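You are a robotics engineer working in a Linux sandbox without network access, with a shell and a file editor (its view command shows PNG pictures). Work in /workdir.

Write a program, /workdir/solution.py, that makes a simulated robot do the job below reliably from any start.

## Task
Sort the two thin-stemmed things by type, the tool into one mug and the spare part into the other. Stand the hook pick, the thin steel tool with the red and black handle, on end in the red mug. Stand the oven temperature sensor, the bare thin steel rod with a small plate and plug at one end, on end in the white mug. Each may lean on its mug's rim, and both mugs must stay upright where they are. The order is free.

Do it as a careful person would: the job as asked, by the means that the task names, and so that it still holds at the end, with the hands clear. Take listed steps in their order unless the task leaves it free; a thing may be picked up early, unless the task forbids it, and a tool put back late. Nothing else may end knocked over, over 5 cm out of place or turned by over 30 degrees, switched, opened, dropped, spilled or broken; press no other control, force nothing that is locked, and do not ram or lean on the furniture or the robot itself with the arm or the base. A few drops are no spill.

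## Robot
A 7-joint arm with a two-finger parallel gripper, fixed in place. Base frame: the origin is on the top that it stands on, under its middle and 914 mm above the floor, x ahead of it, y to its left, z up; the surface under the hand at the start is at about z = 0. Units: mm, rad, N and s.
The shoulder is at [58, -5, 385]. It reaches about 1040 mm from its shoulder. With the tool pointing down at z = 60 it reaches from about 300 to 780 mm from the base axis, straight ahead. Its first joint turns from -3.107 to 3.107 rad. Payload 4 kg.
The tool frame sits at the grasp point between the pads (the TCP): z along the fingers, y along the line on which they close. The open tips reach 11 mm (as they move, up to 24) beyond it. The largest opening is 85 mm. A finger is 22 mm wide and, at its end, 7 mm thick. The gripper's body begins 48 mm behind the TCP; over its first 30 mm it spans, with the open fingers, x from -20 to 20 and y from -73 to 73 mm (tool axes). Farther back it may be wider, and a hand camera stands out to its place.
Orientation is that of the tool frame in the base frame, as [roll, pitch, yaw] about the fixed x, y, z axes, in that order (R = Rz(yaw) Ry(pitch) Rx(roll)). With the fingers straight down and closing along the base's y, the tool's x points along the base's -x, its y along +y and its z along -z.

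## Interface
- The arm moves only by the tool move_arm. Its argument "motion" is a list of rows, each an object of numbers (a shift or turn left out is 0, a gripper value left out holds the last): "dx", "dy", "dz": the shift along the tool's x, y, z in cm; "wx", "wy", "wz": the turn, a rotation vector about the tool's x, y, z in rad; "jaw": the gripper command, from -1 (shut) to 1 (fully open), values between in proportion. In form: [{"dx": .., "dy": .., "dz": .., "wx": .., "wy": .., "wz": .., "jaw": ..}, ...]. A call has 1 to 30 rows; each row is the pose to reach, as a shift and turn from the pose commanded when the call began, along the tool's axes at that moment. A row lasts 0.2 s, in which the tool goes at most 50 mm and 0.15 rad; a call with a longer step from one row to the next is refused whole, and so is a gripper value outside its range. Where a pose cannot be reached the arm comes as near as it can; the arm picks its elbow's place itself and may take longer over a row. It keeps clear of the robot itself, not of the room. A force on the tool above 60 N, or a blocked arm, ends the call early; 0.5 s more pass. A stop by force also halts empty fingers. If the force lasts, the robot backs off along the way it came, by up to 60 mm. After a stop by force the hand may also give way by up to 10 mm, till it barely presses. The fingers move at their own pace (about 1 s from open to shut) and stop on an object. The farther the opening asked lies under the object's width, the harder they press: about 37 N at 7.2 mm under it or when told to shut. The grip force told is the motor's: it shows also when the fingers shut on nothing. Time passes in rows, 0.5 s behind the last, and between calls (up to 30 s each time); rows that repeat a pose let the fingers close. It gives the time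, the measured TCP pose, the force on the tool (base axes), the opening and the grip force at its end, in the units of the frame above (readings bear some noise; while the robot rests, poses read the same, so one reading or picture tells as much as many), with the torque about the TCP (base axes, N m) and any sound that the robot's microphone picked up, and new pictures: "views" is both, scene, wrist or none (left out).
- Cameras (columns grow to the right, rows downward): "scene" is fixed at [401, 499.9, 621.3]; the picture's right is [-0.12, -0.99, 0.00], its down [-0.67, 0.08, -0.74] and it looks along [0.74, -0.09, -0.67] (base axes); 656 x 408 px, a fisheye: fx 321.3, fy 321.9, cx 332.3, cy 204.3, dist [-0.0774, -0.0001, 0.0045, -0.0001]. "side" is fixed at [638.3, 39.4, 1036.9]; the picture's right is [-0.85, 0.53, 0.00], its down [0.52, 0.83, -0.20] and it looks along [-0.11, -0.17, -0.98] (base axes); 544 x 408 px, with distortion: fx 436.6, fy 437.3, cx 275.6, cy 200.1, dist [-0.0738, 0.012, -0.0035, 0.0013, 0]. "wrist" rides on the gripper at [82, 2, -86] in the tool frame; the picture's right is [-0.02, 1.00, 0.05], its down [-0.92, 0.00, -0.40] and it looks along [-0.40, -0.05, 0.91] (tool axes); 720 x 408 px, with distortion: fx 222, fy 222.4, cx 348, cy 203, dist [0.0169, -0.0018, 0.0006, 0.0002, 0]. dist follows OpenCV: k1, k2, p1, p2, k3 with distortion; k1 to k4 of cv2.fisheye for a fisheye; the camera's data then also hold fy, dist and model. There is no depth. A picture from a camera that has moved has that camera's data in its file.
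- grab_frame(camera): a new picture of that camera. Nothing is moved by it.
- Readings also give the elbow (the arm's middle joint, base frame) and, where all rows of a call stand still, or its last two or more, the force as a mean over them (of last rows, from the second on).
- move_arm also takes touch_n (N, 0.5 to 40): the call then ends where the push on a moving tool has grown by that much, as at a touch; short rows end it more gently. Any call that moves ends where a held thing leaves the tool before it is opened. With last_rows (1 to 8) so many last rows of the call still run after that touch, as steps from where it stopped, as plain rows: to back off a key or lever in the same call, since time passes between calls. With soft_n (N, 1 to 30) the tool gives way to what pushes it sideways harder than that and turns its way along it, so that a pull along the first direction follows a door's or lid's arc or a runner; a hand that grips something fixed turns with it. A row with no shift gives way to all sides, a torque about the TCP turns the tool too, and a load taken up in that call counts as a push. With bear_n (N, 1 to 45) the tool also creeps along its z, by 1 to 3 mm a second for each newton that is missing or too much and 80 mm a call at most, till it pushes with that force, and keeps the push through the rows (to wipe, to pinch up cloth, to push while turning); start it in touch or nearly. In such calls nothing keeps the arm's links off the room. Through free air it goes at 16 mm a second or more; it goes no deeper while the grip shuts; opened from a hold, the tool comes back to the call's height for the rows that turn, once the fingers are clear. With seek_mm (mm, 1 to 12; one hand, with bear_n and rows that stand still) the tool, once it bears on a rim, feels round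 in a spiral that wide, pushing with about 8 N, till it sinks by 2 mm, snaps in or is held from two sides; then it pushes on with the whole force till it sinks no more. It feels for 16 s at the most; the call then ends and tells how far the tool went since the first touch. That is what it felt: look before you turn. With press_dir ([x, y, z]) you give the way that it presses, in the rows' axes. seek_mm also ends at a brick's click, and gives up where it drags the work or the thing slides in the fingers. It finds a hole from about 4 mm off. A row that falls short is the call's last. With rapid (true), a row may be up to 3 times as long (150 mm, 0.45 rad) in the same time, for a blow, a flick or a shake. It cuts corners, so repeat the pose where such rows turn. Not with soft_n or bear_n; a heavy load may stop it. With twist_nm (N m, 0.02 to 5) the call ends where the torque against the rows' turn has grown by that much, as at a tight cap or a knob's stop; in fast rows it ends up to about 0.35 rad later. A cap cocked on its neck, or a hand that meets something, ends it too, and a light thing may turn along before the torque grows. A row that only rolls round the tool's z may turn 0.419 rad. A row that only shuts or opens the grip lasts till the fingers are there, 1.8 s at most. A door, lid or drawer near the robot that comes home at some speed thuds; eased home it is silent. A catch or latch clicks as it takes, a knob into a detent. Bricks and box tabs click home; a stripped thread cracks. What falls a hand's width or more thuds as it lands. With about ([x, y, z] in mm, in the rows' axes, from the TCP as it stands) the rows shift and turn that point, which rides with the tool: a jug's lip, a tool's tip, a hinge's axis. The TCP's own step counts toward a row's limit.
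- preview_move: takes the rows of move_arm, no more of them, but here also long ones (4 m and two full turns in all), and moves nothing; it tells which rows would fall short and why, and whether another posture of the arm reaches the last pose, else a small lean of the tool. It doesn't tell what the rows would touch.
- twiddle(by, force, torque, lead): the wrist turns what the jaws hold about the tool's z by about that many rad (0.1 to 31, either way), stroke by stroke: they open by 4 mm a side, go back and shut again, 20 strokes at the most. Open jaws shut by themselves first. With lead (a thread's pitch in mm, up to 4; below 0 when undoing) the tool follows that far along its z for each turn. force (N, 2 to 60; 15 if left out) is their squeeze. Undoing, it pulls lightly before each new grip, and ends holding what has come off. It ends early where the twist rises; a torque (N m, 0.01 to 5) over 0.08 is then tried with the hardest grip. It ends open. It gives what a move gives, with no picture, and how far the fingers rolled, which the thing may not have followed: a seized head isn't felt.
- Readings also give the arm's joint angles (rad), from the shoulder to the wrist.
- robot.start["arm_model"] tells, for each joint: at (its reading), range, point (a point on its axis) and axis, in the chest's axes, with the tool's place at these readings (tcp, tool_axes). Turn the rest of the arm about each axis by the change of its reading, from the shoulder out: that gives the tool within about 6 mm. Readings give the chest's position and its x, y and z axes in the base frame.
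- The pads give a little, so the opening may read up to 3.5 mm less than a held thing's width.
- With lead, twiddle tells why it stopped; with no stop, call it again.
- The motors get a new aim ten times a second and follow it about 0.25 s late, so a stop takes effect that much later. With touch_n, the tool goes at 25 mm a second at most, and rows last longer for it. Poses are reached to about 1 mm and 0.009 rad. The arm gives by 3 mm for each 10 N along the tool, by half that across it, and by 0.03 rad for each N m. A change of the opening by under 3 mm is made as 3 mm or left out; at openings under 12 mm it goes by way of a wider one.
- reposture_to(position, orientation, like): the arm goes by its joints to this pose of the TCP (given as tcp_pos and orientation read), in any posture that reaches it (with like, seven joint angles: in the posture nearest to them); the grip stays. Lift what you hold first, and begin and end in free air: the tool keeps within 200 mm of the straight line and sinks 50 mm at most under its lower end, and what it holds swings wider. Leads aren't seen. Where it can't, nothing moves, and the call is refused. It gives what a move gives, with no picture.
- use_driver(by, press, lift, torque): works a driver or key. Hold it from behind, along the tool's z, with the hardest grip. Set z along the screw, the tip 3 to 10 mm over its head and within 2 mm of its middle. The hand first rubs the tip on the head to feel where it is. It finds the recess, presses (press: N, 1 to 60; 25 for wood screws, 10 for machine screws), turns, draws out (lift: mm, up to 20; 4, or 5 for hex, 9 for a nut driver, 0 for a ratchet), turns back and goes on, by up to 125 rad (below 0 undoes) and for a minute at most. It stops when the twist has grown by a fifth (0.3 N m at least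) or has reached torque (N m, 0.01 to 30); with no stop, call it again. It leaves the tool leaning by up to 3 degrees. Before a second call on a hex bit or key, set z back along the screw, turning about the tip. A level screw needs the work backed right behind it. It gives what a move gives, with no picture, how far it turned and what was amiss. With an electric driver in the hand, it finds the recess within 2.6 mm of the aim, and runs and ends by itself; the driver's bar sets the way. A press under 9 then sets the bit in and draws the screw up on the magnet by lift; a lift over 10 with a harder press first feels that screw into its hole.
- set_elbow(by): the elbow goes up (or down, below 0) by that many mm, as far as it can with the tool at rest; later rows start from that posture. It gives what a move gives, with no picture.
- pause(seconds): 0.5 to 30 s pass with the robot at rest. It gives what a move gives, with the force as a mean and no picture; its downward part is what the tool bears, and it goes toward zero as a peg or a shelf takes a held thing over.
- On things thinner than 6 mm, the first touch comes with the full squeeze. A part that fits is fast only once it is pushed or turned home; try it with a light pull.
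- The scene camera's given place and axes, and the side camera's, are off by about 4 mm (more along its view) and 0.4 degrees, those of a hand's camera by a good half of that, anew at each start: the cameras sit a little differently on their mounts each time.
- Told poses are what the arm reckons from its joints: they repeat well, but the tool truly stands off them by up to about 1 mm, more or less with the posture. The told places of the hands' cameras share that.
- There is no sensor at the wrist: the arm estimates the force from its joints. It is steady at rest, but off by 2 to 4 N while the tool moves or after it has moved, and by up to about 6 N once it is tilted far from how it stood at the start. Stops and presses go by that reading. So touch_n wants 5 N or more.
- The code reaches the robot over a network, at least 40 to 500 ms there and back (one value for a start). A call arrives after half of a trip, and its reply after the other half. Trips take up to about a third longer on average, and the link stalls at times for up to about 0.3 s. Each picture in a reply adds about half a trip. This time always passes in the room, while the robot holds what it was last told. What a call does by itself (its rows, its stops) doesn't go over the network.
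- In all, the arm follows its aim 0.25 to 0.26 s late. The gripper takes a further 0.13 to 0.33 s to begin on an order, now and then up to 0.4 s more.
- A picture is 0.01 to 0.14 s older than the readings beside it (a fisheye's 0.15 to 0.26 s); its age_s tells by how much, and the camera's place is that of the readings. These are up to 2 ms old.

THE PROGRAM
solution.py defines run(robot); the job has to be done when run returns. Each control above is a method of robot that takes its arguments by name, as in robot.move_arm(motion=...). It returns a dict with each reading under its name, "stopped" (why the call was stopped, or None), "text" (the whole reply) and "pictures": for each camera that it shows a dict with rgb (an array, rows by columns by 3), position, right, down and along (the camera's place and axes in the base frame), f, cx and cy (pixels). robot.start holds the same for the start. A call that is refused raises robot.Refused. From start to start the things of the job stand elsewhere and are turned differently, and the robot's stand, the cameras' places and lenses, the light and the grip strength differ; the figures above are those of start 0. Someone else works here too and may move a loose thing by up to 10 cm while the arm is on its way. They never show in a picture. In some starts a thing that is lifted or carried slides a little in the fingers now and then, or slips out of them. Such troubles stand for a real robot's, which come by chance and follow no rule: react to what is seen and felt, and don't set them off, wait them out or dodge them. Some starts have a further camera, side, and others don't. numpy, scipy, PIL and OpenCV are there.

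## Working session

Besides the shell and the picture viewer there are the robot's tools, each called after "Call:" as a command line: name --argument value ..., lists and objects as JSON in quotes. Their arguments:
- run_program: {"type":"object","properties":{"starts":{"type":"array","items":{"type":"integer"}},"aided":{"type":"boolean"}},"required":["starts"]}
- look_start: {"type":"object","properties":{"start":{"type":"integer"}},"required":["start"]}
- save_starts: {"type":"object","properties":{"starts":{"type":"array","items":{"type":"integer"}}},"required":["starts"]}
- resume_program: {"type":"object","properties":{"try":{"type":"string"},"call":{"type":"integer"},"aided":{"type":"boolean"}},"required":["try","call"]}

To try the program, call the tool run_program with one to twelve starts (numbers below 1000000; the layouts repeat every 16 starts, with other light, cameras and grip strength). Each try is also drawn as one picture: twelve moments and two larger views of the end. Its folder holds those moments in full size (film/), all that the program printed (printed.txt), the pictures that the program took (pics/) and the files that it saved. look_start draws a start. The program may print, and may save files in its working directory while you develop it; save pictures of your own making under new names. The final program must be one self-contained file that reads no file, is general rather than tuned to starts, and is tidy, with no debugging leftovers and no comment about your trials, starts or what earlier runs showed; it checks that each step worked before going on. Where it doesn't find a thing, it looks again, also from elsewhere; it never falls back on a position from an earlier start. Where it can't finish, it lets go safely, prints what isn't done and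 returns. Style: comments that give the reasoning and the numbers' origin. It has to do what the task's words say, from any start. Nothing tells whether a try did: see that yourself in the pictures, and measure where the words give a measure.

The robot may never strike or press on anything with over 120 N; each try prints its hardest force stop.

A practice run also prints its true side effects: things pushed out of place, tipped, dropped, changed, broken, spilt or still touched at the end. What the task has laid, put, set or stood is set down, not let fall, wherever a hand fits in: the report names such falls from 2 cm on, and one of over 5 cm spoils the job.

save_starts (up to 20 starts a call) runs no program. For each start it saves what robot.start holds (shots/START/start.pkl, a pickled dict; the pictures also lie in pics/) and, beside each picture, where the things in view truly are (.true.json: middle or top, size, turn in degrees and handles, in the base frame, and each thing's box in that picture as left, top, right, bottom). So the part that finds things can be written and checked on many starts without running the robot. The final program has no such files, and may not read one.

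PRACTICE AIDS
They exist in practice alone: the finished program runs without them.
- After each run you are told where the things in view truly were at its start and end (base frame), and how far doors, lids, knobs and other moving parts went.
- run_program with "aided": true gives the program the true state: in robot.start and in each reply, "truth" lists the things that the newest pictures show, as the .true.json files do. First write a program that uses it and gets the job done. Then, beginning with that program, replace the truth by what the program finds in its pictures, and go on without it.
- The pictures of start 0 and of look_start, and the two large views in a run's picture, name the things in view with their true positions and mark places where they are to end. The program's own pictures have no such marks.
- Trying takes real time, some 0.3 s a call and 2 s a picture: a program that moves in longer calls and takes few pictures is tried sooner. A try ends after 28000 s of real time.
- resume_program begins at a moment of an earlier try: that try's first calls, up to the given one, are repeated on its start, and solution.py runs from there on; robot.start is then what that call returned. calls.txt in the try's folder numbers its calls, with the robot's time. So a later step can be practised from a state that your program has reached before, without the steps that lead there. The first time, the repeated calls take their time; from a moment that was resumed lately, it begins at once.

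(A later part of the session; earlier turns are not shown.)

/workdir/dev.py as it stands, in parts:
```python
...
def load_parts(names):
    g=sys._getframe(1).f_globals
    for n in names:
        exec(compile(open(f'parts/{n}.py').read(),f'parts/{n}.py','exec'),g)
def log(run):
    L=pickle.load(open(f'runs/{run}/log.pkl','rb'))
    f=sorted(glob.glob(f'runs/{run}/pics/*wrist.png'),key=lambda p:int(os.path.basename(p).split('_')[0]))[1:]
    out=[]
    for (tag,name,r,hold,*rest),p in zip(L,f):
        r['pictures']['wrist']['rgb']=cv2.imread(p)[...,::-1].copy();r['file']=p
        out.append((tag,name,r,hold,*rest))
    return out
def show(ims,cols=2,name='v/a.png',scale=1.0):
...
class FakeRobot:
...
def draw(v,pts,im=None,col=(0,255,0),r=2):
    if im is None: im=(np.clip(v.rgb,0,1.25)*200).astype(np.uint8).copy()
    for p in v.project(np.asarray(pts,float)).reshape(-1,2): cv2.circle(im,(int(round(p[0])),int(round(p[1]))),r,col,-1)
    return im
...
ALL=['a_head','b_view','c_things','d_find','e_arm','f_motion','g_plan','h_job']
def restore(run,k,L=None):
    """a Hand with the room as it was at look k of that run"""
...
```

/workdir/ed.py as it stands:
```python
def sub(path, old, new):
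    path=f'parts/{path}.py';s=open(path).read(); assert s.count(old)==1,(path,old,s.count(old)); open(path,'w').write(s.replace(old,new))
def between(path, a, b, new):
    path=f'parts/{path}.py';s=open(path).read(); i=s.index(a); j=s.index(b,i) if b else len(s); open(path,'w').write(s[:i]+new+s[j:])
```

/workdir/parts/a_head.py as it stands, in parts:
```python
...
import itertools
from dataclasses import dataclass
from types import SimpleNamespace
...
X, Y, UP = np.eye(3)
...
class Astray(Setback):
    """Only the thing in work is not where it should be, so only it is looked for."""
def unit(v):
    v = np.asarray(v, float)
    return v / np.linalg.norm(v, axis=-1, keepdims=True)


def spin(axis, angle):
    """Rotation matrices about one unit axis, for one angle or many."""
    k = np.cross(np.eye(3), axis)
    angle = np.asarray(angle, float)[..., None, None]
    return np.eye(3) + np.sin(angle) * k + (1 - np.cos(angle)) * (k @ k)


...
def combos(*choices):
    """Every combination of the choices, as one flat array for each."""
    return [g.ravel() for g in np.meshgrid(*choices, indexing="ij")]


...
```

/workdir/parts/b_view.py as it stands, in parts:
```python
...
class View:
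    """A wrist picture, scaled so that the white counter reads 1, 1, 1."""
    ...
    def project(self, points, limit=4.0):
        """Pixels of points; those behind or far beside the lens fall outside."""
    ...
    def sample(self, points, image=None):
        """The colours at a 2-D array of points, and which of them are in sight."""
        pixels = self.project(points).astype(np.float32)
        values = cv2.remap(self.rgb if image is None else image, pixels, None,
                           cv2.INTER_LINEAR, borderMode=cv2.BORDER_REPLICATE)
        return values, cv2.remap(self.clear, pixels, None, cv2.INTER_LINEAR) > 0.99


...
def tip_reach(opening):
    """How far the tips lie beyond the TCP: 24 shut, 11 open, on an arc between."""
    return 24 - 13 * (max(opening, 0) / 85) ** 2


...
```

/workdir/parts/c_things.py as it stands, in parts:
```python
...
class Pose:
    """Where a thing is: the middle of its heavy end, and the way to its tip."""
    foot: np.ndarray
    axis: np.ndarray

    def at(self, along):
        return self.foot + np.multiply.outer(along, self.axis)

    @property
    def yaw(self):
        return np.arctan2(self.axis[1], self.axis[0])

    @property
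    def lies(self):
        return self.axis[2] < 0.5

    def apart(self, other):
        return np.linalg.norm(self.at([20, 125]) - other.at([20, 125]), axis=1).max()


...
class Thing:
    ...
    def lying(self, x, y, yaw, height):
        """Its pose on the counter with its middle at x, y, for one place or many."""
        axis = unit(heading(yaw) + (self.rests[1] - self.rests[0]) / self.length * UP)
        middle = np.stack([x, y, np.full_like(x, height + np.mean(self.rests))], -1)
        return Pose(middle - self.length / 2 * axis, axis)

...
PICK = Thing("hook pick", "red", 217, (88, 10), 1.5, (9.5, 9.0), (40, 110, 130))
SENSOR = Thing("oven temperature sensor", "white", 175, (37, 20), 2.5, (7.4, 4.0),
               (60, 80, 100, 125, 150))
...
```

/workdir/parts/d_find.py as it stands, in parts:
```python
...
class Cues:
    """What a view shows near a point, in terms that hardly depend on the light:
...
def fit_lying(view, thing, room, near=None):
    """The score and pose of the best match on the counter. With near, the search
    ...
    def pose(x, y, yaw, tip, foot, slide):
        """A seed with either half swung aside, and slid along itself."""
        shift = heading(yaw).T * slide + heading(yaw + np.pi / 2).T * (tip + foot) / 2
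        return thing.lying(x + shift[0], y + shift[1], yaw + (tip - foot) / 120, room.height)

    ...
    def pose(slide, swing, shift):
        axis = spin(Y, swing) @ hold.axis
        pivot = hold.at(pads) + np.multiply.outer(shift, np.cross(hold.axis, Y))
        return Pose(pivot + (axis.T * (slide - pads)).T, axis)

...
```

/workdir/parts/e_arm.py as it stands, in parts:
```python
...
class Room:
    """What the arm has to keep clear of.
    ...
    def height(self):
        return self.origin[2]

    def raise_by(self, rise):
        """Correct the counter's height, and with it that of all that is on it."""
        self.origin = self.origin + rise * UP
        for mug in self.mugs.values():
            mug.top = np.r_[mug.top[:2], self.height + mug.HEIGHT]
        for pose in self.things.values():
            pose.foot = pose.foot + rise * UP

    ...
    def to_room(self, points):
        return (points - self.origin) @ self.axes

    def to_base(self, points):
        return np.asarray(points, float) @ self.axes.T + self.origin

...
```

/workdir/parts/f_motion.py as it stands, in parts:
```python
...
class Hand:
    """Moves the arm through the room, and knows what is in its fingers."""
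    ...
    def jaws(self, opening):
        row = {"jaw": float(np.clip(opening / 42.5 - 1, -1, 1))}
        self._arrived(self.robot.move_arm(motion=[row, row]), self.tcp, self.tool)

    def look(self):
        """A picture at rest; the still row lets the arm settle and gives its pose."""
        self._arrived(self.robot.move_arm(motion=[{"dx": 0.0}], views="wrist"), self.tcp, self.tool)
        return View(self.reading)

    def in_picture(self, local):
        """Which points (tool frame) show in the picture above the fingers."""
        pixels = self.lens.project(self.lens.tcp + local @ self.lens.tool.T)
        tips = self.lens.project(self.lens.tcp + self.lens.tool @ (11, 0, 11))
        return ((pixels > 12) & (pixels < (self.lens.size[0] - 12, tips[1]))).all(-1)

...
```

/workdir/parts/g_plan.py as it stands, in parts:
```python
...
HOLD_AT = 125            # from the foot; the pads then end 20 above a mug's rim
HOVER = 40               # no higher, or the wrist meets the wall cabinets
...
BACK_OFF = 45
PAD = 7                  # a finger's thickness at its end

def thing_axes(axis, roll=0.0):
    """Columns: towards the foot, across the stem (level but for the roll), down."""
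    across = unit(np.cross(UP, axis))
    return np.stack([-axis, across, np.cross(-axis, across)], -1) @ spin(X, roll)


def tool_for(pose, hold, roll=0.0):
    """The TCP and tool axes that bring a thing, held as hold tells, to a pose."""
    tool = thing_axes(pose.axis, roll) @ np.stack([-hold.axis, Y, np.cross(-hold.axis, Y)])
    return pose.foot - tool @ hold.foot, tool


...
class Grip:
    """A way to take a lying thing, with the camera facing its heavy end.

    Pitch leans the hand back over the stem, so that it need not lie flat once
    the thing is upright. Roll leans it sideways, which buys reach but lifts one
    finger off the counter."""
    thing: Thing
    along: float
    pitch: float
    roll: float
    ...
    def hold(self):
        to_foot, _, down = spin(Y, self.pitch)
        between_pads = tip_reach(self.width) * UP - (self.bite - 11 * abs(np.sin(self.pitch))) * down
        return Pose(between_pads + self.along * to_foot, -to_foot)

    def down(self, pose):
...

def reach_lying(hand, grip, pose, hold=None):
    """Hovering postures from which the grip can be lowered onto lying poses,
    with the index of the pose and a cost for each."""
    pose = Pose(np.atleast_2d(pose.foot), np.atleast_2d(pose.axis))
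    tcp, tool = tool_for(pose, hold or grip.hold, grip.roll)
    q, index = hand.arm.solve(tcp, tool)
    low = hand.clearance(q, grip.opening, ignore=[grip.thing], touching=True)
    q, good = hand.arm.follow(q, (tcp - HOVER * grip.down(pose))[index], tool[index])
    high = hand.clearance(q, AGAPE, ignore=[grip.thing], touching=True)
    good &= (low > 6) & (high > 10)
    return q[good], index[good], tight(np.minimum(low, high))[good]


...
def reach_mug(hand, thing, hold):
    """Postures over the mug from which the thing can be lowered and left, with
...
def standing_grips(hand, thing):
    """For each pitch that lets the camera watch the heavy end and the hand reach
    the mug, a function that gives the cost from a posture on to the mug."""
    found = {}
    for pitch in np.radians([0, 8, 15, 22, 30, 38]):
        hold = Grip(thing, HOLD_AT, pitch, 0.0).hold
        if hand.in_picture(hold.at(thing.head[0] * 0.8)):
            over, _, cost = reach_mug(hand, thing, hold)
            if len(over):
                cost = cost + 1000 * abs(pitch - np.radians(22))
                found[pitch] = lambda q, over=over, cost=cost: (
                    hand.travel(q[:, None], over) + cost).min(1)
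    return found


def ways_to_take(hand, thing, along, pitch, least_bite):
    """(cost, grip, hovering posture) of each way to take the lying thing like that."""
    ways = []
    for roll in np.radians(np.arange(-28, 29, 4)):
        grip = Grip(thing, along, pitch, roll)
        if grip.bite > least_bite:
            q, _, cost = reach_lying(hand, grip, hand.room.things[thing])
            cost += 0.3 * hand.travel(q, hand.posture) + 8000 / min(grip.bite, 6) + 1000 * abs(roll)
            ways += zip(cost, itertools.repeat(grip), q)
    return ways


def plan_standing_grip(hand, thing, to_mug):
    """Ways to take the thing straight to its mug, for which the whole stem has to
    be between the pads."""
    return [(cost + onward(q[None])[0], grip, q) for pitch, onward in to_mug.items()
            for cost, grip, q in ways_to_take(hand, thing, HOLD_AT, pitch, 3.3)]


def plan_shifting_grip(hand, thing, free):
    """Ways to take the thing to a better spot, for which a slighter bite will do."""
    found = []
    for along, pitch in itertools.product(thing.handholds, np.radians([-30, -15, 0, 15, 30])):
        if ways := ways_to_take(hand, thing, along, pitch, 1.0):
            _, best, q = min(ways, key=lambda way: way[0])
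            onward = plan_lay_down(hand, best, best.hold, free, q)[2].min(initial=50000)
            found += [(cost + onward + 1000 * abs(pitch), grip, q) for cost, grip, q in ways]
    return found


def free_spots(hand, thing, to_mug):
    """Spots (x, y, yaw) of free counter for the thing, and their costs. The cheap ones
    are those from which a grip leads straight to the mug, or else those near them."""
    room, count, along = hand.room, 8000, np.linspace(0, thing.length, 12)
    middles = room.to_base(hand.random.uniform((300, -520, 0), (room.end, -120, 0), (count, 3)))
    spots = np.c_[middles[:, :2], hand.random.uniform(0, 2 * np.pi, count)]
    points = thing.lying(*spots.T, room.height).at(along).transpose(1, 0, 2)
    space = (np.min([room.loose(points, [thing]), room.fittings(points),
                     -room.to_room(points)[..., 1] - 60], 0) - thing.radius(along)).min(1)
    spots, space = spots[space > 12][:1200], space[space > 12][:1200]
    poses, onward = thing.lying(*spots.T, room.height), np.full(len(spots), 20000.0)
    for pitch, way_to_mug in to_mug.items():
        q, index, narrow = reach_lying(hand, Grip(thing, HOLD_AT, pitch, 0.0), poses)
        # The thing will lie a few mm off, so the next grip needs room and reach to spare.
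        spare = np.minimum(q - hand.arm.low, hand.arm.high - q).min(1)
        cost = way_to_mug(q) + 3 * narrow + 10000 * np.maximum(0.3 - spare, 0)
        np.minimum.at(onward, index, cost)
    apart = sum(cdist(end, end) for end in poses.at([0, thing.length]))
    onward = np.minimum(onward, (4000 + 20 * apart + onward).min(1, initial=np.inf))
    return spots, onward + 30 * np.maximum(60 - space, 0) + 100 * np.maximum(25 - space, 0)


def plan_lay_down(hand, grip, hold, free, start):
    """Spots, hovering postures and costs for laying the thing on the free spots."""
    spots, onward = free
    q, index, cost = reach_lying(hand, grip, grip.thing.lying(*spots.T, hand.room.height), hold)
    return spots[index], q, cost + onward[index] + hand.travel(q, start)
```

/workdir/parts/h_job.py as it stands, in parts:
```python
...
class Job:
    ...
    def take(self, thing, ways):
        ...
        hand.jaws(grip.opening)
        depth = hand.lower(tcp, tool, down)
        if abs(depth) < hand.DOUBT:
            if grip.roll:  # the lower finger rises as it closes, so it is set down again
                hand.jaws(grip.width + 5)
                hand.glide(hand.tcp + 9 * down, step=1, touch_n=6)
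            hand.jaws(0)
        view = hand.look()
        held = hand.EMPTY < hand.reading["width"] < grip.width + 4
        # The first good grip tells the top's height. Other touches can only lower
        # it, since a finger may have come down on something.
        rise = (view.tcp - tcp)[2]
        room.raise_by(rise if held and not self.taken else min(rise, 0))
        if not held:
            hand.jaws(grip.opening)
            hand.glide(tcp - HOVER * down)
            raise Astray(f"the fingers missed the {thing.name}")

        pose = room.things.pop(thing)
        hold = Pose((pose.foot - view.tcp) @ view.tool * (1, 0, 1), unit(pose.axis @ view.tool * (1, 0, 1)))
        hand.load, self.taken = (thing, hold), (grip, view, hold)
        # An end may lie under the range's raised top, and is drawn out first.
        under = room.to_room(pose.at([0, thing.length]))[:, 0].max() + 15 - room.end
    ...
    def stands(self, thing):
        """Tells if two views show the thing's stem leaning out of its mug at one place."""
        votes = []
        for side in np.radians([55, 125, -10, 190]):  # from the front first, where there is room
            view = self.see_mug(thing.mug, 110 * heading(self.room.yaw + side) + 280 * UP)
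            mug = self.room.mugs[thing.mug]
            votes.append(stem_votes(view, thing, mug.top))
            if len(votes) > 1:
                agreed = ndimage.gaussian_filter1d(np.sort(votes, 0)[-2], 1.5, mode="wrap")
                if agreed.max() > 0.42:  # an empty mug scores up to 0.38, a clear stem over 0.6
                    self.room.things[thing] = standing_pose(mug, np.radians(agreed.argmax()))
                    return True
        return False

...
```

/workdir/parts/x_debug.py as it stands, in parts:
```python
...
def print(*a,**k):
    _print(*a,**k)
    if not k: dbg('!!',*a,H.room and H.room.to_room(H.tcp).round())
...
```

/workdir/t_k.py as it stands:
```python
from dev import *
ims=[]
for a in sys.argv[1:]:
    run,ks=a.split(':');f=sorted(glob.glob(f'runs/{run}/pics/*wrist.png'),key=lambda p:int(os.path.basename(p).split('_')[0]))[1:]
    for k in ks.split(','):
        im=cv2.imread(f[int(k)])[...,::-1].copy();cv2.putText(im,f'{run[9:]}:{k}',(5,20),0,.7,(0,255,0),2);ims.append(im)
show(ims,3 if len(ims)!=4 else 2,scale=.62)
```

View /workdir/runs/010_start28/film.png

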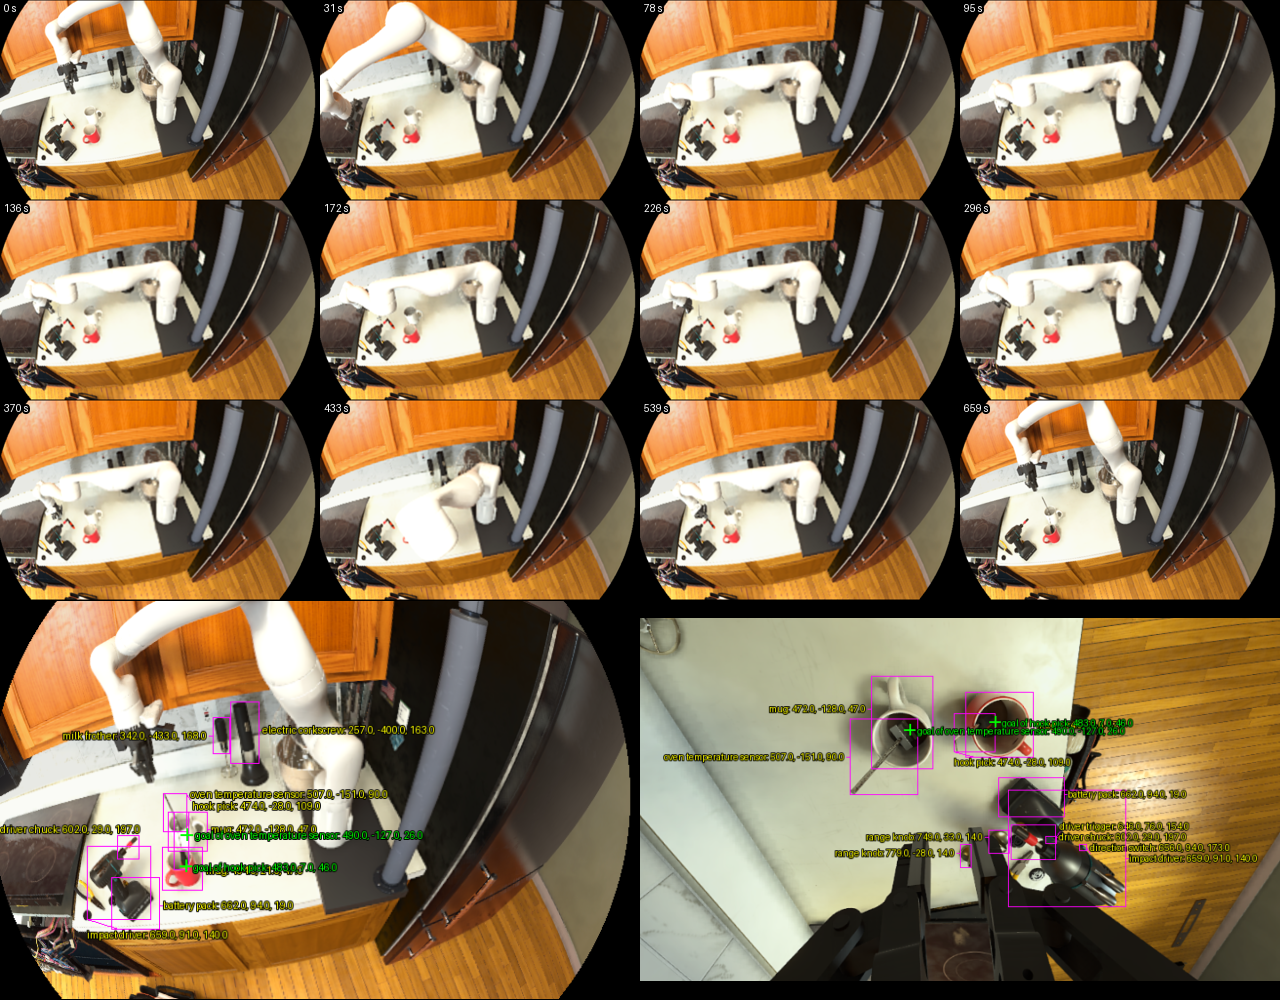

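```bash
cd /workdir && grep -A1 -E "^\[(6|14|15|16|17|18|19)\]" runs/010_start28/debug.txt | grep -v '^--'; grep -A2 -E "^\[(24|25|26|27|28)\]" runs/010_start28/debug.txt | grep -v '^--' | grep -v rims; python t_k.py 010_start28:14,15,17,25,26,27
```

```text
[6] take 89.4 real 141 eye [ 790. -302.  124.] w 40.3
  fit oven 0.51 [ 794. -227.    1.] 110 [([796.0, -225.0, 5.0], 110.0, 1)]
[14] locate 236.4 real 319 eye [ 746. -365.  249.] w 0.0
  fit oven 0.77 [ 795. -236.    4.] 107 [([791.0, -235.0, 5.0], 107.0, 1)]
[15] take 266.9 real 357 eye [ 765. -361.  100.] w 40.0
  fit oven 0.14 [ 786. -228.    4.] 103 [([791.0, -235.0, 5.0], 107.0, 1)]
[16] locate 284.5 real 374 eye [ 713. -359.  282.] w 40.0
  fit oven 0.69 [ 795. -236.    4.] 106 [([791.0, -235.0, 5.0], 107.0, 1)]
[17] take 314.5 real 410 eye [ 765. -360.  100.] w 40.0
  fit oven 0.17 [ 921. -352.    4.] -117 [([791.0, -235.0, 5.0], 107.0, 1)]
[18] locate 331.4 real 426 eye [ 753. -357.  255.] w 40.0
  fit oven 0.80 [ 795. -235.    4.] 107 [([791.0, -235.0, 5.0], 107.0, 1)]
[19] take 360.8 real 465 eye [ 749. -290.  127.] w 40.0
  fit oven 0.50 [ 786. -236.    4.] 104 [([791.0, -235.0, 5.0], 107.0, 1)]
[24] stand.see_mug 442.9 real 567 eye [ 381. -256.  260.] w 5.6
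  held 0.59 d [-0.3  0.   0.7] [ 467. -172.  191.] [([468.0, -171.0, 192.0], -149.0, 60)]
[25] stand 452.8 real 583 eye [ 446. -222.  245.] w 5.6
  held 0.47 d [-0.1  0.   0.2] [ 512. -160.  193.] [([512.0, -160.0, 194.0], 119.0, 68)]
  depth 0.7 [0.4, 1.2, 1.3]
[26] stands.see_mug 478.1 real 613 eye [ 553. -203.  397.] w 22.1
  stem 0.38 301 [([507.0, -151.0, 90.0], 120.0, 69)]
[27] stands.see_mug 483.0 real 618 eye [ 414. -222.  365.] w 22.1
  stem 1.18 306 [([507.0, -151.0, 90.0], 120.0, 69)]
[28] stands.see_mug 488.9 real 625 eye [ 572. -279.  390.] w 22.1
  stem 0.37 312 [([507.0, -151.0, 90.0], 120.0, 69)]
```

View /workdir/v/a.png

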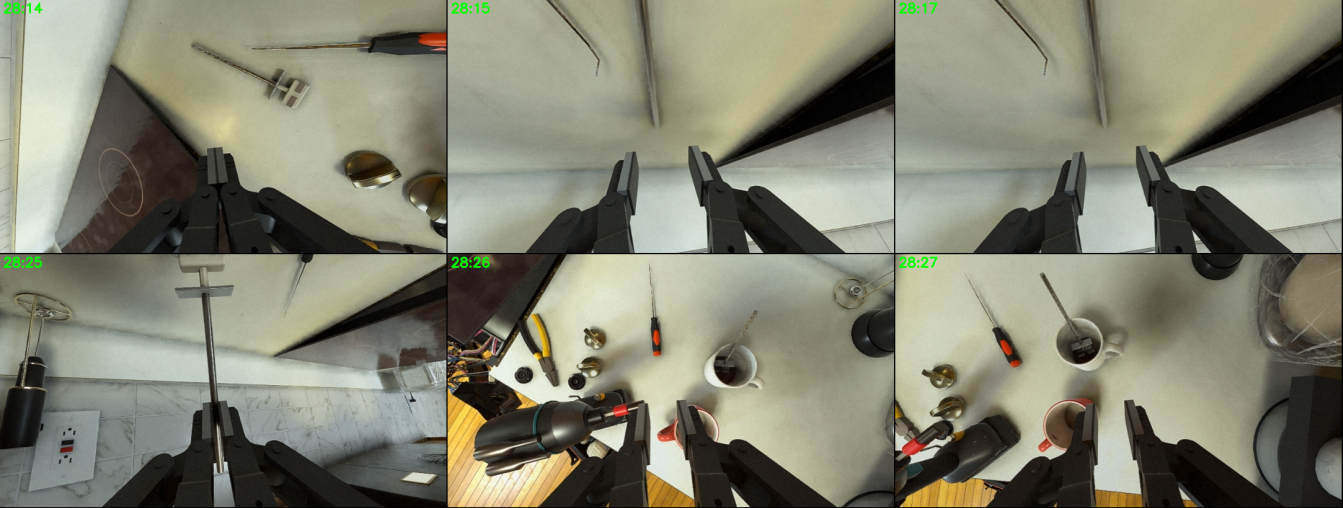

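```bash
cd /workdir && export OMP_NUM_THREADS=1 OPENBLAS_NUM_THREADS=1 && cat t_feas.py && cat > t_vis.py <<'EOF'
from dev import *
load_parts(ALL)
for n in (28,3):
  hand=Hand(FakeRobot(n))
  for th in (SENSOR,PICK):
    for a in th.handholds:
        o=[]
        for p in (-30,-15,0,15,30):
            h=Grip(th,a,np.radians(p),0.).hold
            s=np.arange(0,120,2)
            o.append(int(s[hand.in_picture(h.at(s)+HOVER*np.cross(Y,h.axis)).argmax()]))
        print(n,th.name[:4],a,o)
EOF
python t_vis.py
```

```text
from dev import *
load_parts(ALL);np.set_printoptions(precision=0,suppress=True,linewidth=200)
from multiprocessing import Pool
def one(run):
    L=log(run);hand=restore(run,5,L);room=hand.room;rng=np.random.default_rng(1);T=truth_upto(L,4);lines=[];n={};base={}
    for th in(PICK,SENSOR):
        t=T[th.name];base[th]=np.array(t['centre'],float),np.radians(t['yaw'])+np.pi*(th is SENSOR);room.things[th]=th.lying(*base[th][0][:2],base[th][1],room.height);room.unmap(th,room.things[th])
    for th in(SENSOR,PICK):
      for kind in('move','drop'):
        got=0
        while got<12:
            c,y=base[th]
            if kind=='move': c=c+rng.uniform(50,100)*heading(rng.uniform(0,7));y+=rng.uniform(-.2,.2)
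            else: c=room.to_base((rng.uniform(330,room.end-120),rng.uniform(-470,-130),0));y=rng.uniform(0,7)
            p=th.lying(c[0],c[1],y,room.height);s=np.linspace(0,th.length,20);pts=p.at(s)
            if (room.loose(pts,[th])-th.radius(s)).min()<3 or (room.to_room(pts)[:,0]+th.radius(s)).max()>room.end+5: continue
            got+=1;room.things[th]=p
            ok=any(ways_to_take(hand,th,a,pi,1.0) for a in th.handholds for pi in np.radians([0,-15,15,-30,30]))
            n[th.name[0]+kind]=n.get(th.name[0]+kind,0)+(not ok)
            if not ok: lines.append((pts[0],pts[-1],(255,0,0) if th is SENSOR else (0,0,255)))
      del room.things[th]
    return run,n,plan_picture(room,lines,.36)
R=Pool().map(one,[os.path.basename(d) for a in sys.argv[1:] for d in sorted(glob.glob(f'runs/{a}*'))],1)
for r in R: print(r[:2])
show([r[2] for r in R],4)
28 oven 60 [0, 0, 0, 0, 0]
28 oven 80 [0, 0, 0, 0, 0]
28 oven 100 [16, 12, 2, 0, 0]
28 oven 125 [42, 36, 28, 10, 0]
28 oven 150 [66, 62, 52, 34, 4]
28 hook 40 [0, 0, 0, 0, 0]
28 hook 110 [24, 22, 12, 0, 0]
28 hook 130 [44, 42, 32, 16, 0]
3 oven 60 [0, 0, 0, 0, 0]
3 oven 80 [0, 0, 0, 0, 0]
3 oven 100 [12, 6, 0, 0, 0]
3 oven 125 [36, 30, 20, 0, 0]
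3 oven 150 [62, 56, 44, 22, 0]
3 hook 40 [0, 0, 0, 0, 0]
3 hook 110 [20, 16, 6, 0, 0]
3 hook 130 [40, 36, 26, 6, 0]
```

```bash
cd /workdir && export OMP_NUM_THREADS=1 OPENBLAS_NUM_THREADS=1 && cat > e2.py <<'EOF'
from ed import *
sub('g_plan','''    for along, pitch in itertools.product(thing.handholds, np.radians([-30, -15, 0, 15, 30])):
        if ways := ways_to_take(hand, thing, along, pitch, 1.0):
''','''    for along, pitch in itertools.product(thing.handholds, np.radians([-30, -15, 0, 15, 30])):
        if not shows_head(hand, Grip(thing, along, pitch, 0.0), HOVER):
            continue
        if ways := ways_to_take(hand, thing, along, pitch, 1.0):
''')
sub('g_plan','''def reach_lying(hand''','''def shows_head(hand, grip, above=0):
    """Tells if the camera sees some of the heavy end with the hand so far above the grip."""
    hold = grip.hold
    return hand.in_picture(hold.at(0.8 * grip.thing.head[0]) + above * np.cross(Y, hold.axis))


def reach_lying(hand''')
sub('g_plan','''        hold = Grip(thing, HOLD_AT, pitch, 0.0).hold
        if hand.in_picture(hold.at(thing.head[0] * 0.8)):
            over, _, cost = reach_mug(hand, thing, hold)
''','''        grip = Grip(thing, HOLD_AT, pitch, 0.0)
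        if shows_head(hand, grip):
            over, _, cost = reach_mug(hand, thing, grip.hold)
''')
sub('h_job','''        # The first good grip tells the top's height. Other touches can only lower
        # it, since a finger may have come down on something.
        rise = (view.tcp - tcp)[2]
        room.raise_by(rise if held and not self.taken else min(rise, 0))
        if not held:
''','''        # The touch tells the top's height better than the pictures did. After one good
        # grip a touch can only lower it, since a finger may come down on something.
        room.raise_by(min((view.tcp - tcp)[2], 0 if self.taken else hand.DOUBT))
        if not hand.EMPTY < hand.reading["width"] < grip.width + 4:
''')
sub('h_job','''        held = hand.EMPTY < hand.reading["width"] < grip.width + 4
''','')
sub('h_job','''        for side in np.radians([55, 125, -10, 190]):  # from the front first, where there is room''','''        for side in np.radians([55, 125, -10, 190, 90, 20]):  # the roomy front side first''')
EOF
python e2.py
sed -i 's/ok=any(ways_to_take(hand,th,a,pi,1.0)/ok=any(shows_head(hand,Grip(th,a,pi,0.),HOVER) and ways_to_take(hand,th,a,pi,1.0)/' t_feas.py; time python t_feas.py 009 010
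```

```text
('009_start1', {'omove': 0, 'odrop': 0, 'hmove': 0, 'hdrop': 0})
('009_start13', {'omove': 1, 'odrop': 0, 'hmove': 0, 'hdrop': 0})
('009_start14', {'omove': 0, 'odrop': 0, 'hmove': 0, 'hdrop': 0})
('009_start15', {'omove': 0, 'odrop': 2, 'hmove': 0, 'hdrop': 1})
('009_start23', {'omove': 0, 'odrop': 0, 'hmove': 0, 'hdrop': 0})
('009_start4', {'omove': 0, 'odrop': 0, 'hmove': 0, 'hdrop': 0})
('009_start5', {'omove': 0, 'odrop': 0, 'hmove': 0, 'hdrop': 0})
('009_start9', {'omove': 0, 'odrop': 0, 'hmove': 0, 'hdrop': 0})
('010_start16', {'omove': 2, 'odrop': 0, 'hmove': 0, 'hdrop': 0})
('010_start18', {'omove': 0, 'odrop': 0, 'hmove': 0, 'hdrop': 0})
('010_start19', {'omove': 0, 'odrop': 0, 'hmove': 0, 'hdrop': 1})
('010_start22', {'omove': 0, 'odrop': 0, 'hmove': 0, 'hdrop': 0})
('010_start24', {'omove': 1, 'odrop': 0, 'hmove': 0, 'hdrop': 1})
('010_start26', {'omove': 0, 'odrop': 0, 'hmove': 0, 'hdrop': 0})
('010_start27', {'omove': 0, 'odrop': 1, 'hmove': 0, 'hdrop': 0})
('010_start28', {'omove': 0, 'odrop': 0, 'hmove': 0, 'hdrop': 0})
real	1m33.968s
user	2m58.273s
sys	0m1.214s
```

View /workdir/v/a.png

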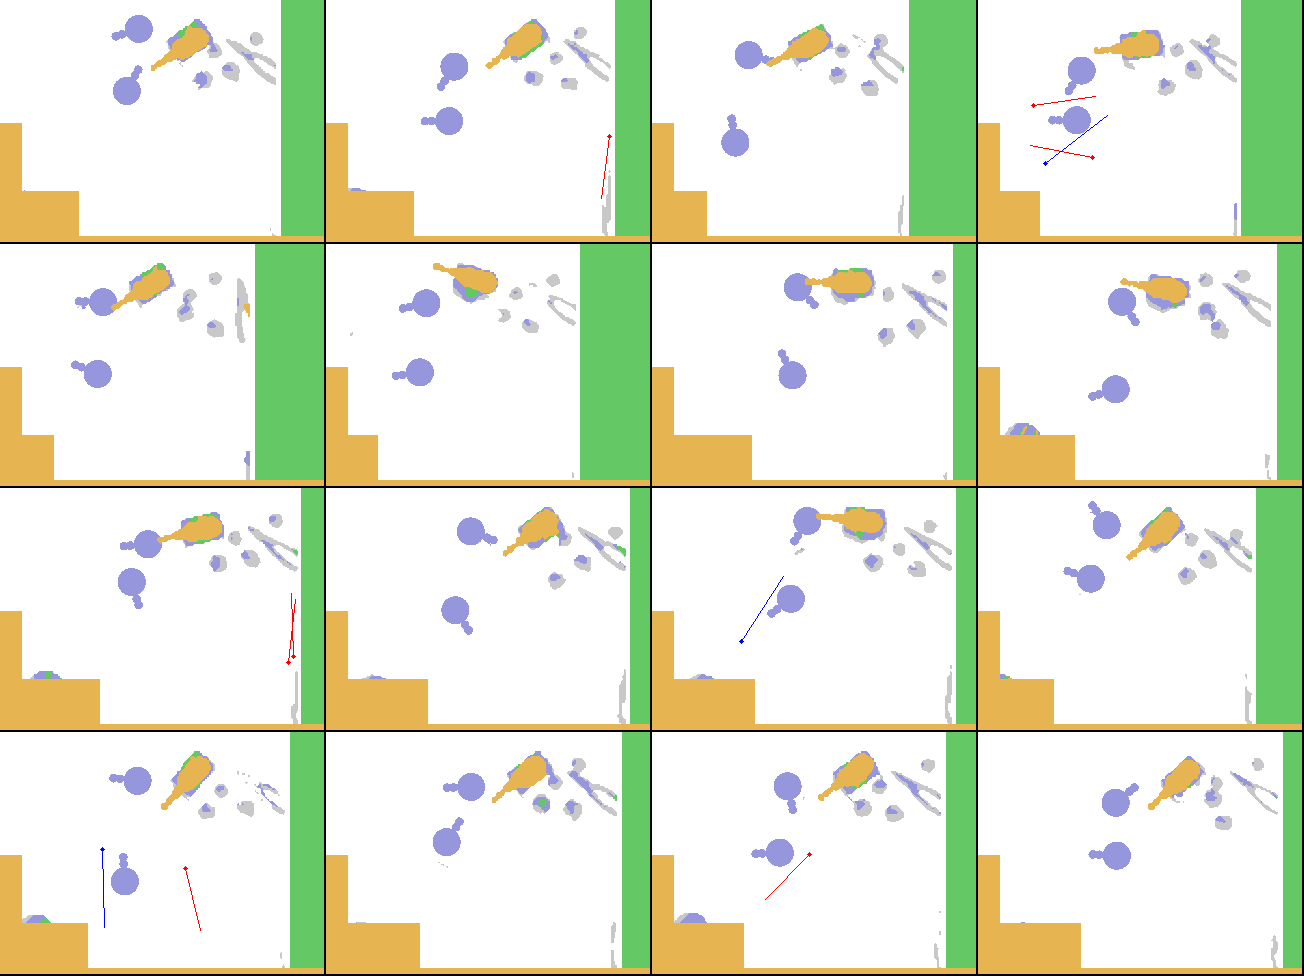

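```bash
cd /workdir && export OMP_NUM_THREADS=1 OPENBLAS_NUM_THREADS=1 && cat > e3.py <<'EOF'
from ed import *
between('g_plan','def plan_shifting_grip','def free_spots','''def plan_shifting_grip(hand, thing, free):
    """Ways to take the thing to a better spot, for which a slighter bite will do.
    Grips that the camera cannot check from close by are the last choice."""
    found, pitches = [], np.radians([-30, -15, 0, 15, 30])
    for along, pitch, facing in itertools.product(thing.handholds, pitches, (1, -1)):
        level = Grip(thing, along, pitch, facing=facing)
        blind = not shows_head(hand, level, HOVER)
        if not (blind and found) and (ways := ways_to_take(hand, level, 1.0)):
            _, best, q = min(ways, key=lambda way: way[0])
            onward = plan_lay_down(hand, best, best.hold, free, q)[2].min(initial=50000)
            onward += 1000 * abs(pitch) + 3000 * blind
            found += [(cost + onward, grip, q) for cost, grip, q in ways]
    return found


''')
between('g_plan','def ways_to_take','        if grip.bite > least_bite','''def ways_to_take(hand, level, least_bite):
    """(cost, grip, hovering posture) of each way to take a lying thing with that
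    grip, rolled as may be."""
    ways = []
    for roll in np.radians(np.arange(-28, 29, 4)):
        grip = replace(level, roll=roll)
''')
sub('g_plan','reach_lying(hand, grip, hand.room.things[thing])','reach_lying(hand, grip, hand.room.things[grip.thing])')
sub('g_plan','ways_to_take(hand, thing, HOLD_AT, pitch, 3.3)','ways_to_take(hand, Grip(thing, HOLD_AT, pitch), 3.3)')
sub('g_plan','grip = Grip(thing, HOLD_AT, pitch, 0.0)','grip = Grip(thing, HOLD_AT, pitch)')
sub('g_plan','Grip(thing, HOLD_AT, pitch, 0.0), poses)','Grip(thing, HOLD_AT, pitch), poses)')
sub('a_head','import dataclass','import dataclass, replace')
between('g_plan','    """A way to take a lying thing, with','    @property\n    def width','''    """A way to take a lying thing.

    Pitch leans the hand away from its camera, so that it need not lie flat once
    the thing is upright. Roll leans it sideways, which buys reach but lifts one
    finger off the counter."""
    thing: Thing
    along: float
    pitch: float
    roll: float = 0.0
    facing: int = 1  # 1 with the camera over the heavy end, -1 with it over the tip

''')
sub('g_plan','''        to_foot, _, down = spin(Y, self.pitch)
        between_pads = tip_reach(self.width) * UP - (self.bite - 11 * abs(np.sin(self.pitch))) * down
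        return Pose(between_pads + self.along * to_foot, -to_foot)
''','''        """The thing's pose in the tool frame. A pitched pad stands on its corner."""
        ahead, _, down = spin(Y, self.pitch)
        over_tips = self.bite - FINGER / 2 * abs(np.sin(self.pitch))
        between_pads = tip_reach(self.width) * UP - over_tips * down
        return Pose(between_pads + self.along * self.facing * ahead, -self.facing * ahead)
''')
sub('g_plan',"PAD = 7                  # a finger's thickness at its end","FINGER, PAD = 22, 7      # a finger's width, and its thickness at the end")
sub('g_plan','''    tool = thing_axes(pose.axis, roll) @ np.stack([-hold.axis, Y, np.cross(-hold.axis, Y)])
''','''    across = -np.sign(hold.axis[0]) * Y
    tool = thing_axes(pose.axis, roll) @ np.stack([-hold.axis, across, np.cross(across, hold.axis)])
''')
sub('g_plan','''    hold = grip.hold
    return hand.in_picture(hold.at(0.8 * grip.thing.head[0]) + above * np.cross(Y, hold.axis))
''','''    _, _, down = spin(Y, grip.pitch)
    return hand.in_picture(grip.hold.at(0.8 * grip.thing.head[0]) + above * down)
''')
EOF
python e3.py
python - <<'EOF'
s=open('t_feas.py').read()
i=s.index('            ok=any');j=s.index('\n',i)
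s=s[:i]+"            ok=any(ways_to_take(hand,Grip(th,a,pi,0.,f),1.0) for f in(1,-1) for a in th.handholds for pi in np.radians([0,-15,15,-30,30]))"+s[j:]
s=s.replace("for r in R: print(r[:2])","for r in R:\n    if any(r[1].values()): print(r[:2])")
open('t_feas.py','w').write(s)
EOF
time python t_feas.py 009 010
```

```text
('009_start13', {'omove': 1, 'odrop': 0, 'hmove': 0, 'hdrop': 0})
('009_start15', {'omove': 0, 'odrop': 1, 'hmove': 0, 'hdrop': 0})
('010_start16', {'omove': 2, 'odrop': 0, 'hmove': 0, 'hdrop': 0})
real	1m31.981s
user	2m51.853s
sys	0m1.025s
```

```bash
cd /workdir && export OMP_NUM_THREADS=1 OPENBLAS_NUM_THREADS=1 && cat > e4.py <<'EOF'
from ed import *
between('g_plan','def plan_shifting_grip','def free_spots','''def plan_shifting_grip(hand, thing, free, sighted=True):
    """Ways to take the thing to a better spot, for which a slighter bite will do.
    Grips that the camera cannot check from close by are the last choice."""
    found, pitches = [], np.radians([-30, -15, 0, 15, 30])
    for along, pitch, facing in itertools.product(thing.handholds, pitches, (1, -1)):
        level = Grip(thing, along, pitch, facing=facing)
        if shows_head(hand, level, HOVER) == sighted and (ways := ways_to_take(hand, level, 1.0)):
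            _, best, q = min(ways, key=lambda way: way[0])
            onward = plan_lay_down(hand, best, best.hold, free, q)[2].min(initial=50000)
            found += [(cost + onward + 1000 * abs(pitch), grip, q) for cost, grip, q in ways]
    return plan_shifting_grip(hand, thing, free, False) if sighted and not found else found


''')
between('h_job','        # Someone may have moved it meanwhile','        hand.jaws(grip.opening)\n        depth','''        # Someone may have moved it meanwhile, and from here it is also seen best.
        if shows_head(hand, grip, HOVER):
            score, seen = fit_lying(hand.look(), thing, room, pose)
            if score < 0.2 or seen.apart(pose) > 15:
                raise Astray(f"the {thing.name} is not where it was")
            pose = room.things[thing] = seen
        (tcp, tool), down = tool_for(pose, grip.hold, grip.roll), grip.down(pose)
''')
EOF
python e4.py; cat > t_rg.py <<'EOF'
from dev import *
load_parts(ALL)
ims=[]
for run in ['010_start16','010_start22','009_start13']:
    L=log(run);hand=restore(run,len(L)-1,L);room=hand.room
    v,h=np.meshgrid(np.arange(-640,100,1.2),np.arange(260,-40,-1.2))
    g=room.to_base(np.dstack([v*0+room.end,v,h]))
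    views=[View(e[2]) for e in L]
    sc=[w.sample(g[80:])[1].mean()*abs(unit(room.to_room(w.eye)-(room.end,-300,50))[0]) for w in views]
    for k in np.argsort(sc)[-2:]:
        im=(np.clip(views[k].sample(g)[0],0,1.25)**.6*200).astype(np.uint8).copy()
        for z in range(0,250,50): im[int((260-z)/1.2),::4]=(0,255,0)
        for y in range(-600,100,100): im[::4,int((y+640)/1.2)]=(0,255,0)
        cv2.putText(im,str(room.to_room(views[k].eye).round()-(round(room.end),0,0)),(5,20),0,.6,(255,0,0),2);ims.append(im)
show(ims,2)
EOF
python t_rg.py
```

```text
(no output)
```

View /workdir/v/a.png

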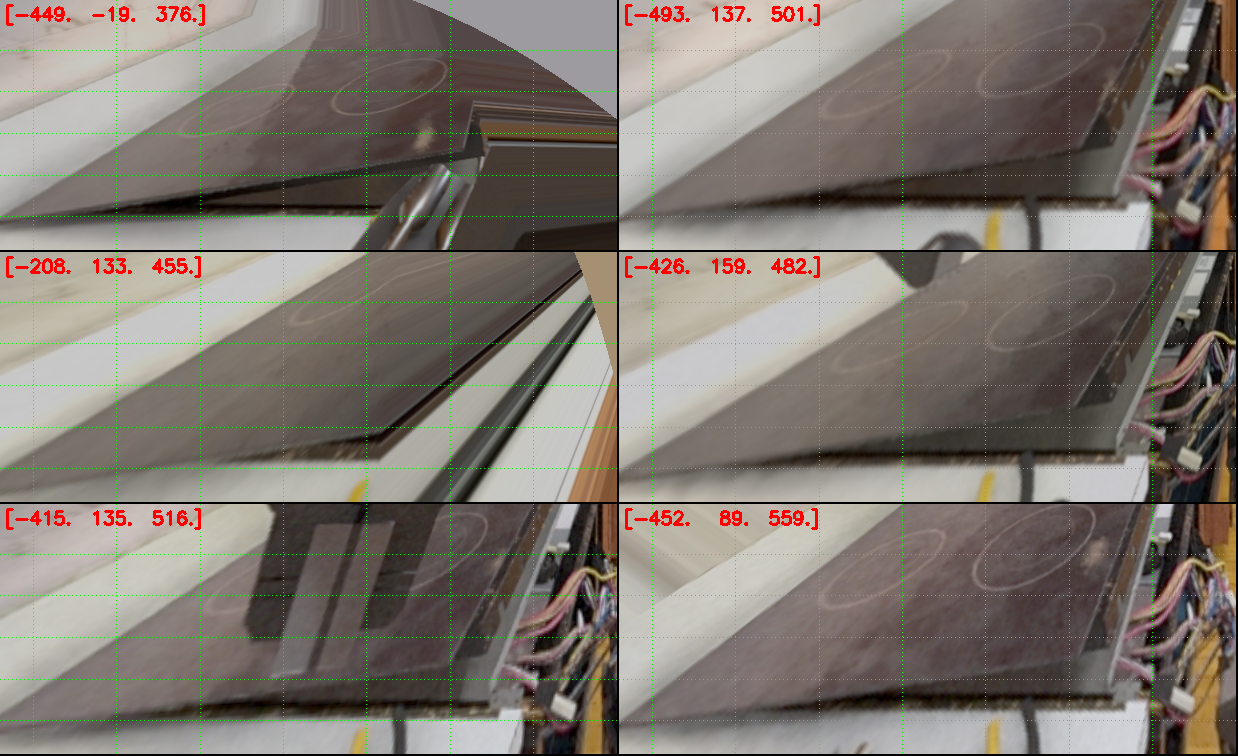

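```bash
cd /workdir && export OMP_NUM_THREADS=1 OPENBLAS_NUM_THREADS=1 && cat > t_rg2.py <<'EOF'
from dev import *
load_parts(ALL);np.set_printoptions(precision=1,suppress=True,linewidth=200)
ims=[]
for d in sorted(glob.glob('runs/009*')+glob.glob('runs/010*')):
    run=d[5:];L=log(run);hand=restore(run,len(L)-1,L);room=hand.room
    views=[View(e[2]) for e in L]
    U,a,b=combos(np.arange(-40,20,1.5),np.arange(-5,45,1.5),np.arange(60,130,1.5));t=np.linspace(0,1,24)
    P=room.to_base(np.stack([room.end+U[:,None]+0*t,-550+430*t+0*U[:,None],a[:,None]+(b-a)[:,None]*t],-1))
    S=0
    for w in views:
        c=Cues(w,P[0,12]);px=w.project(P[len(P)//2]);ok=w.sample(P[len(P)//2][None])[1][0]
        if ok.sum()<6: continue
        dd=px[ok][-1]-px[ok][0];an=2*np.arctan2(dd[1],dd[0]);img=np.float32(c.image[...,0]*np.cos(an)+c.image[...,1]*np.sin(an))
        val,seen=w.sample(P.reshape(40,-1,3).reshape(40*34,-1,3),img);S=S+(val*seen).reshape(len(P),-1).mean(1)
    k=S.argmax();print(run,round(room.end),U[k],a[k],b[k],round(S[k],1))
    if run in('010_start16','010_start22','009_start13'):
        e=[room.to_room(w.eye)[0]-1000*(w.sample(P[k][None])[1].mean()<.6) for w in views]
        for j in (np.argsort(e)[-1],2): ims.append(draw(views[j],P[k],r=1))
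show(ims,2,scale=.85)
EOF
python t_rg2.py
```

```text
009_start1 878 -22.0 17.5 91.5 7.5
009_start13 900 -20.5 23.5 91.5 10.2
009_start14 812 -26.5 19.0 84.0 7.8
009_start15 830 -17.5 13.0 87.0 11.1
009_start23 808 -20.5 20.5 87.0 5.3
009_start4 804 -16.0 13.0 84.0 7.8
009_start5 936 -17.5 14.5 82.5 11.2
009_start9 928 -20.5 10.0 76.5 5.9
010_start16 936 -23.5 19.0 87.0 8.6
010_start18 942 -35.5 23.5 96.0 3.9
010_start19 944 -20.5 17.5 88.5 12.1
010_start22 870 -17.5 13.0 82.5 4.1
010_start24 904 -20.5 14.5 82.5 6.1
010_start26 920 -26.5 10.0 87.0 4.4
010_start27 914 -20.5 11.5 87.0 7.7
010_start28 946 -22.0 22.0 91.5 10.2
```

View /workdir/v/a.png

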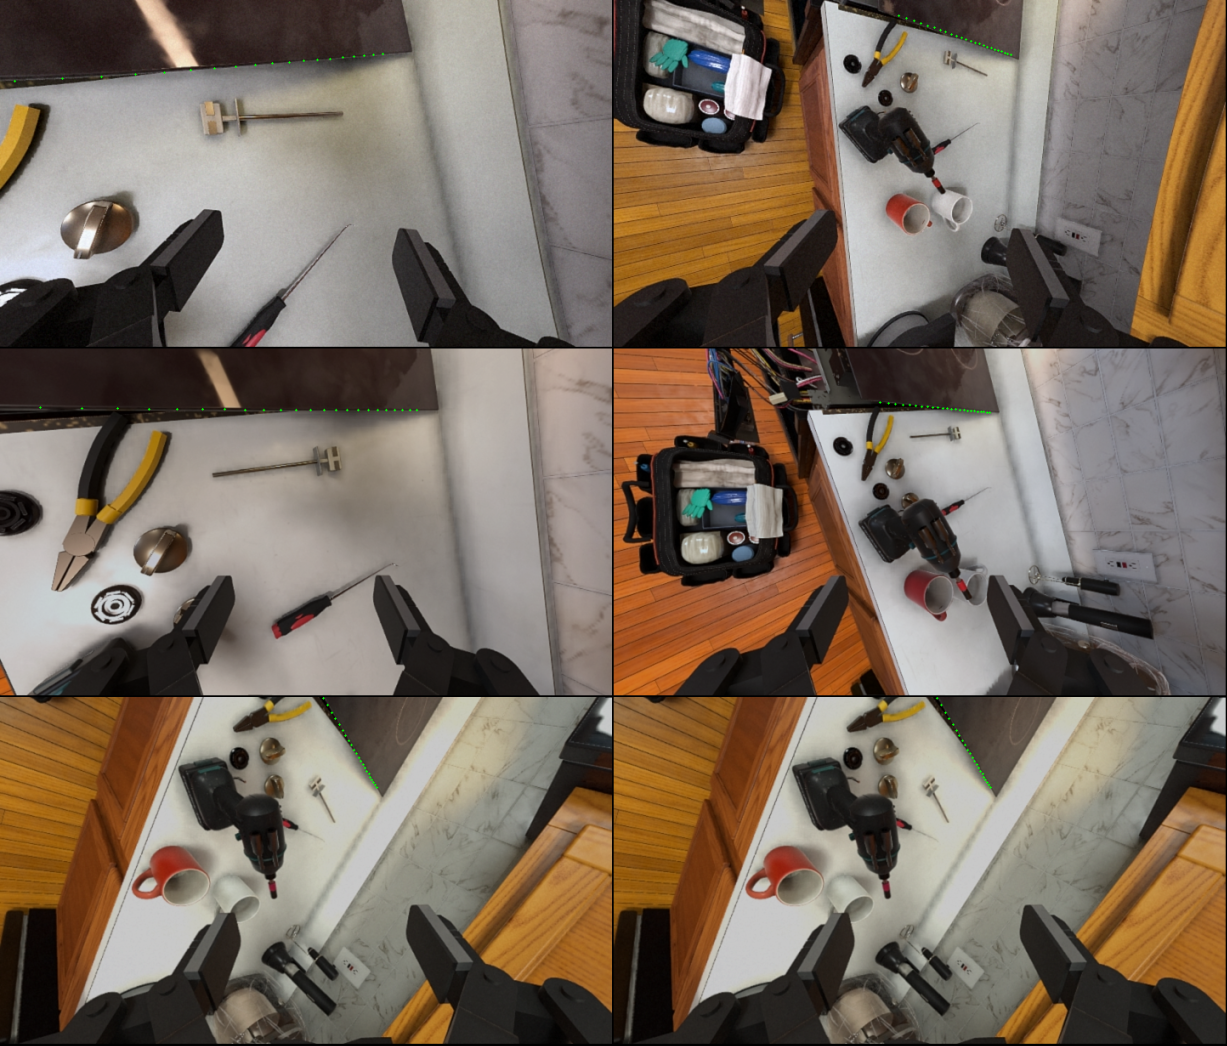

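```bash
cd /workdir && export OMP_NUM_THREADS=1 OPENBLAS_NUM_THREADS=1 && cat > t_mv.py <<'EOF'
from dev import *
load_parts(ALL);np.set_printoptions(precision=0,suppress=True,linewidth=200)
for d in sorted(sum([glob.glob(f'runs/{a}*') for a in sys.argv[1:]],[])):
    run=d[5:];L=pickle.load(open(d+'/log.pkl','rb'));s=L[-1][4];room=Room(s['yaw'],0);room.origin=s['origin'];room.end=s['end'];o=[];last={}
    for e in L:
        if e[3] or e[0]=='take' and 1.5<e[2]['width']<9: break
        for t in e[2]['truth']:
          for th in (SENSOR,PICK):
            if t['name']==th.name:
                p=th.lying(*np.array(t['centre'][:2],float),np.radians(t['yaw'])+np.pi*(th is SENSOR),0)
                if (th is SENSOR and th not in last) or th in last and p.apart(last[th])>5: o.append(th.name[0]+str((room.to_room(p.at([0,175]))[:,:2]-(room.end,0)).round().astype(int).tolist()))
                last[th]=p
    print(run,*o)
EOF
python t_mv.py 008 009 010
```

```text
008_start0 o[[-71, -401], [-63, -226]] o[[-148, -407], [-120, -234]]
008_start7 o[[-143, -300], [22, -356]]
009_start1 o[[-72, -249], [-133, -413]] o[[-170, -244], [-213, -413]]
009_start13 o[[-52, -308], [-83, -480]]
009_start14 o[[-200, -441], [-33, -390]] o[[-199, -498], [-34, -438]]
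009_start15 o[[-114, -428], [-66, -260]]
009_start23 o[[-143, -303], [23, -359]]
009_start4 o[[-134, -489], [-111, -315]] o[[-58, -467], [-50, -293]]
009_start5 o[[-151, -458], [-91, -294]]
009_start9 o[[-185, -284], [-136, -452]]
010_start16 o[[-77, -399], [-70, -224]]
010_start18 o[[-182, -378], [-153, -551]]
010_start19 o[[-126, -319], [-116, -493]] o[[-52, -343], [-60, -518]]
010_start22 o[[-124, -296], [-182, -461]]
010_start24 o[[-196, -357], [-149, -525]]
010_start26 o[[-120, -345], [-104, -519]]
010_start27 o[[-105, -338], [-154, -505]]
010_start28 o[[-116, -339], [-77, -509]] o[[-189, -324], [-137, -491]]
```

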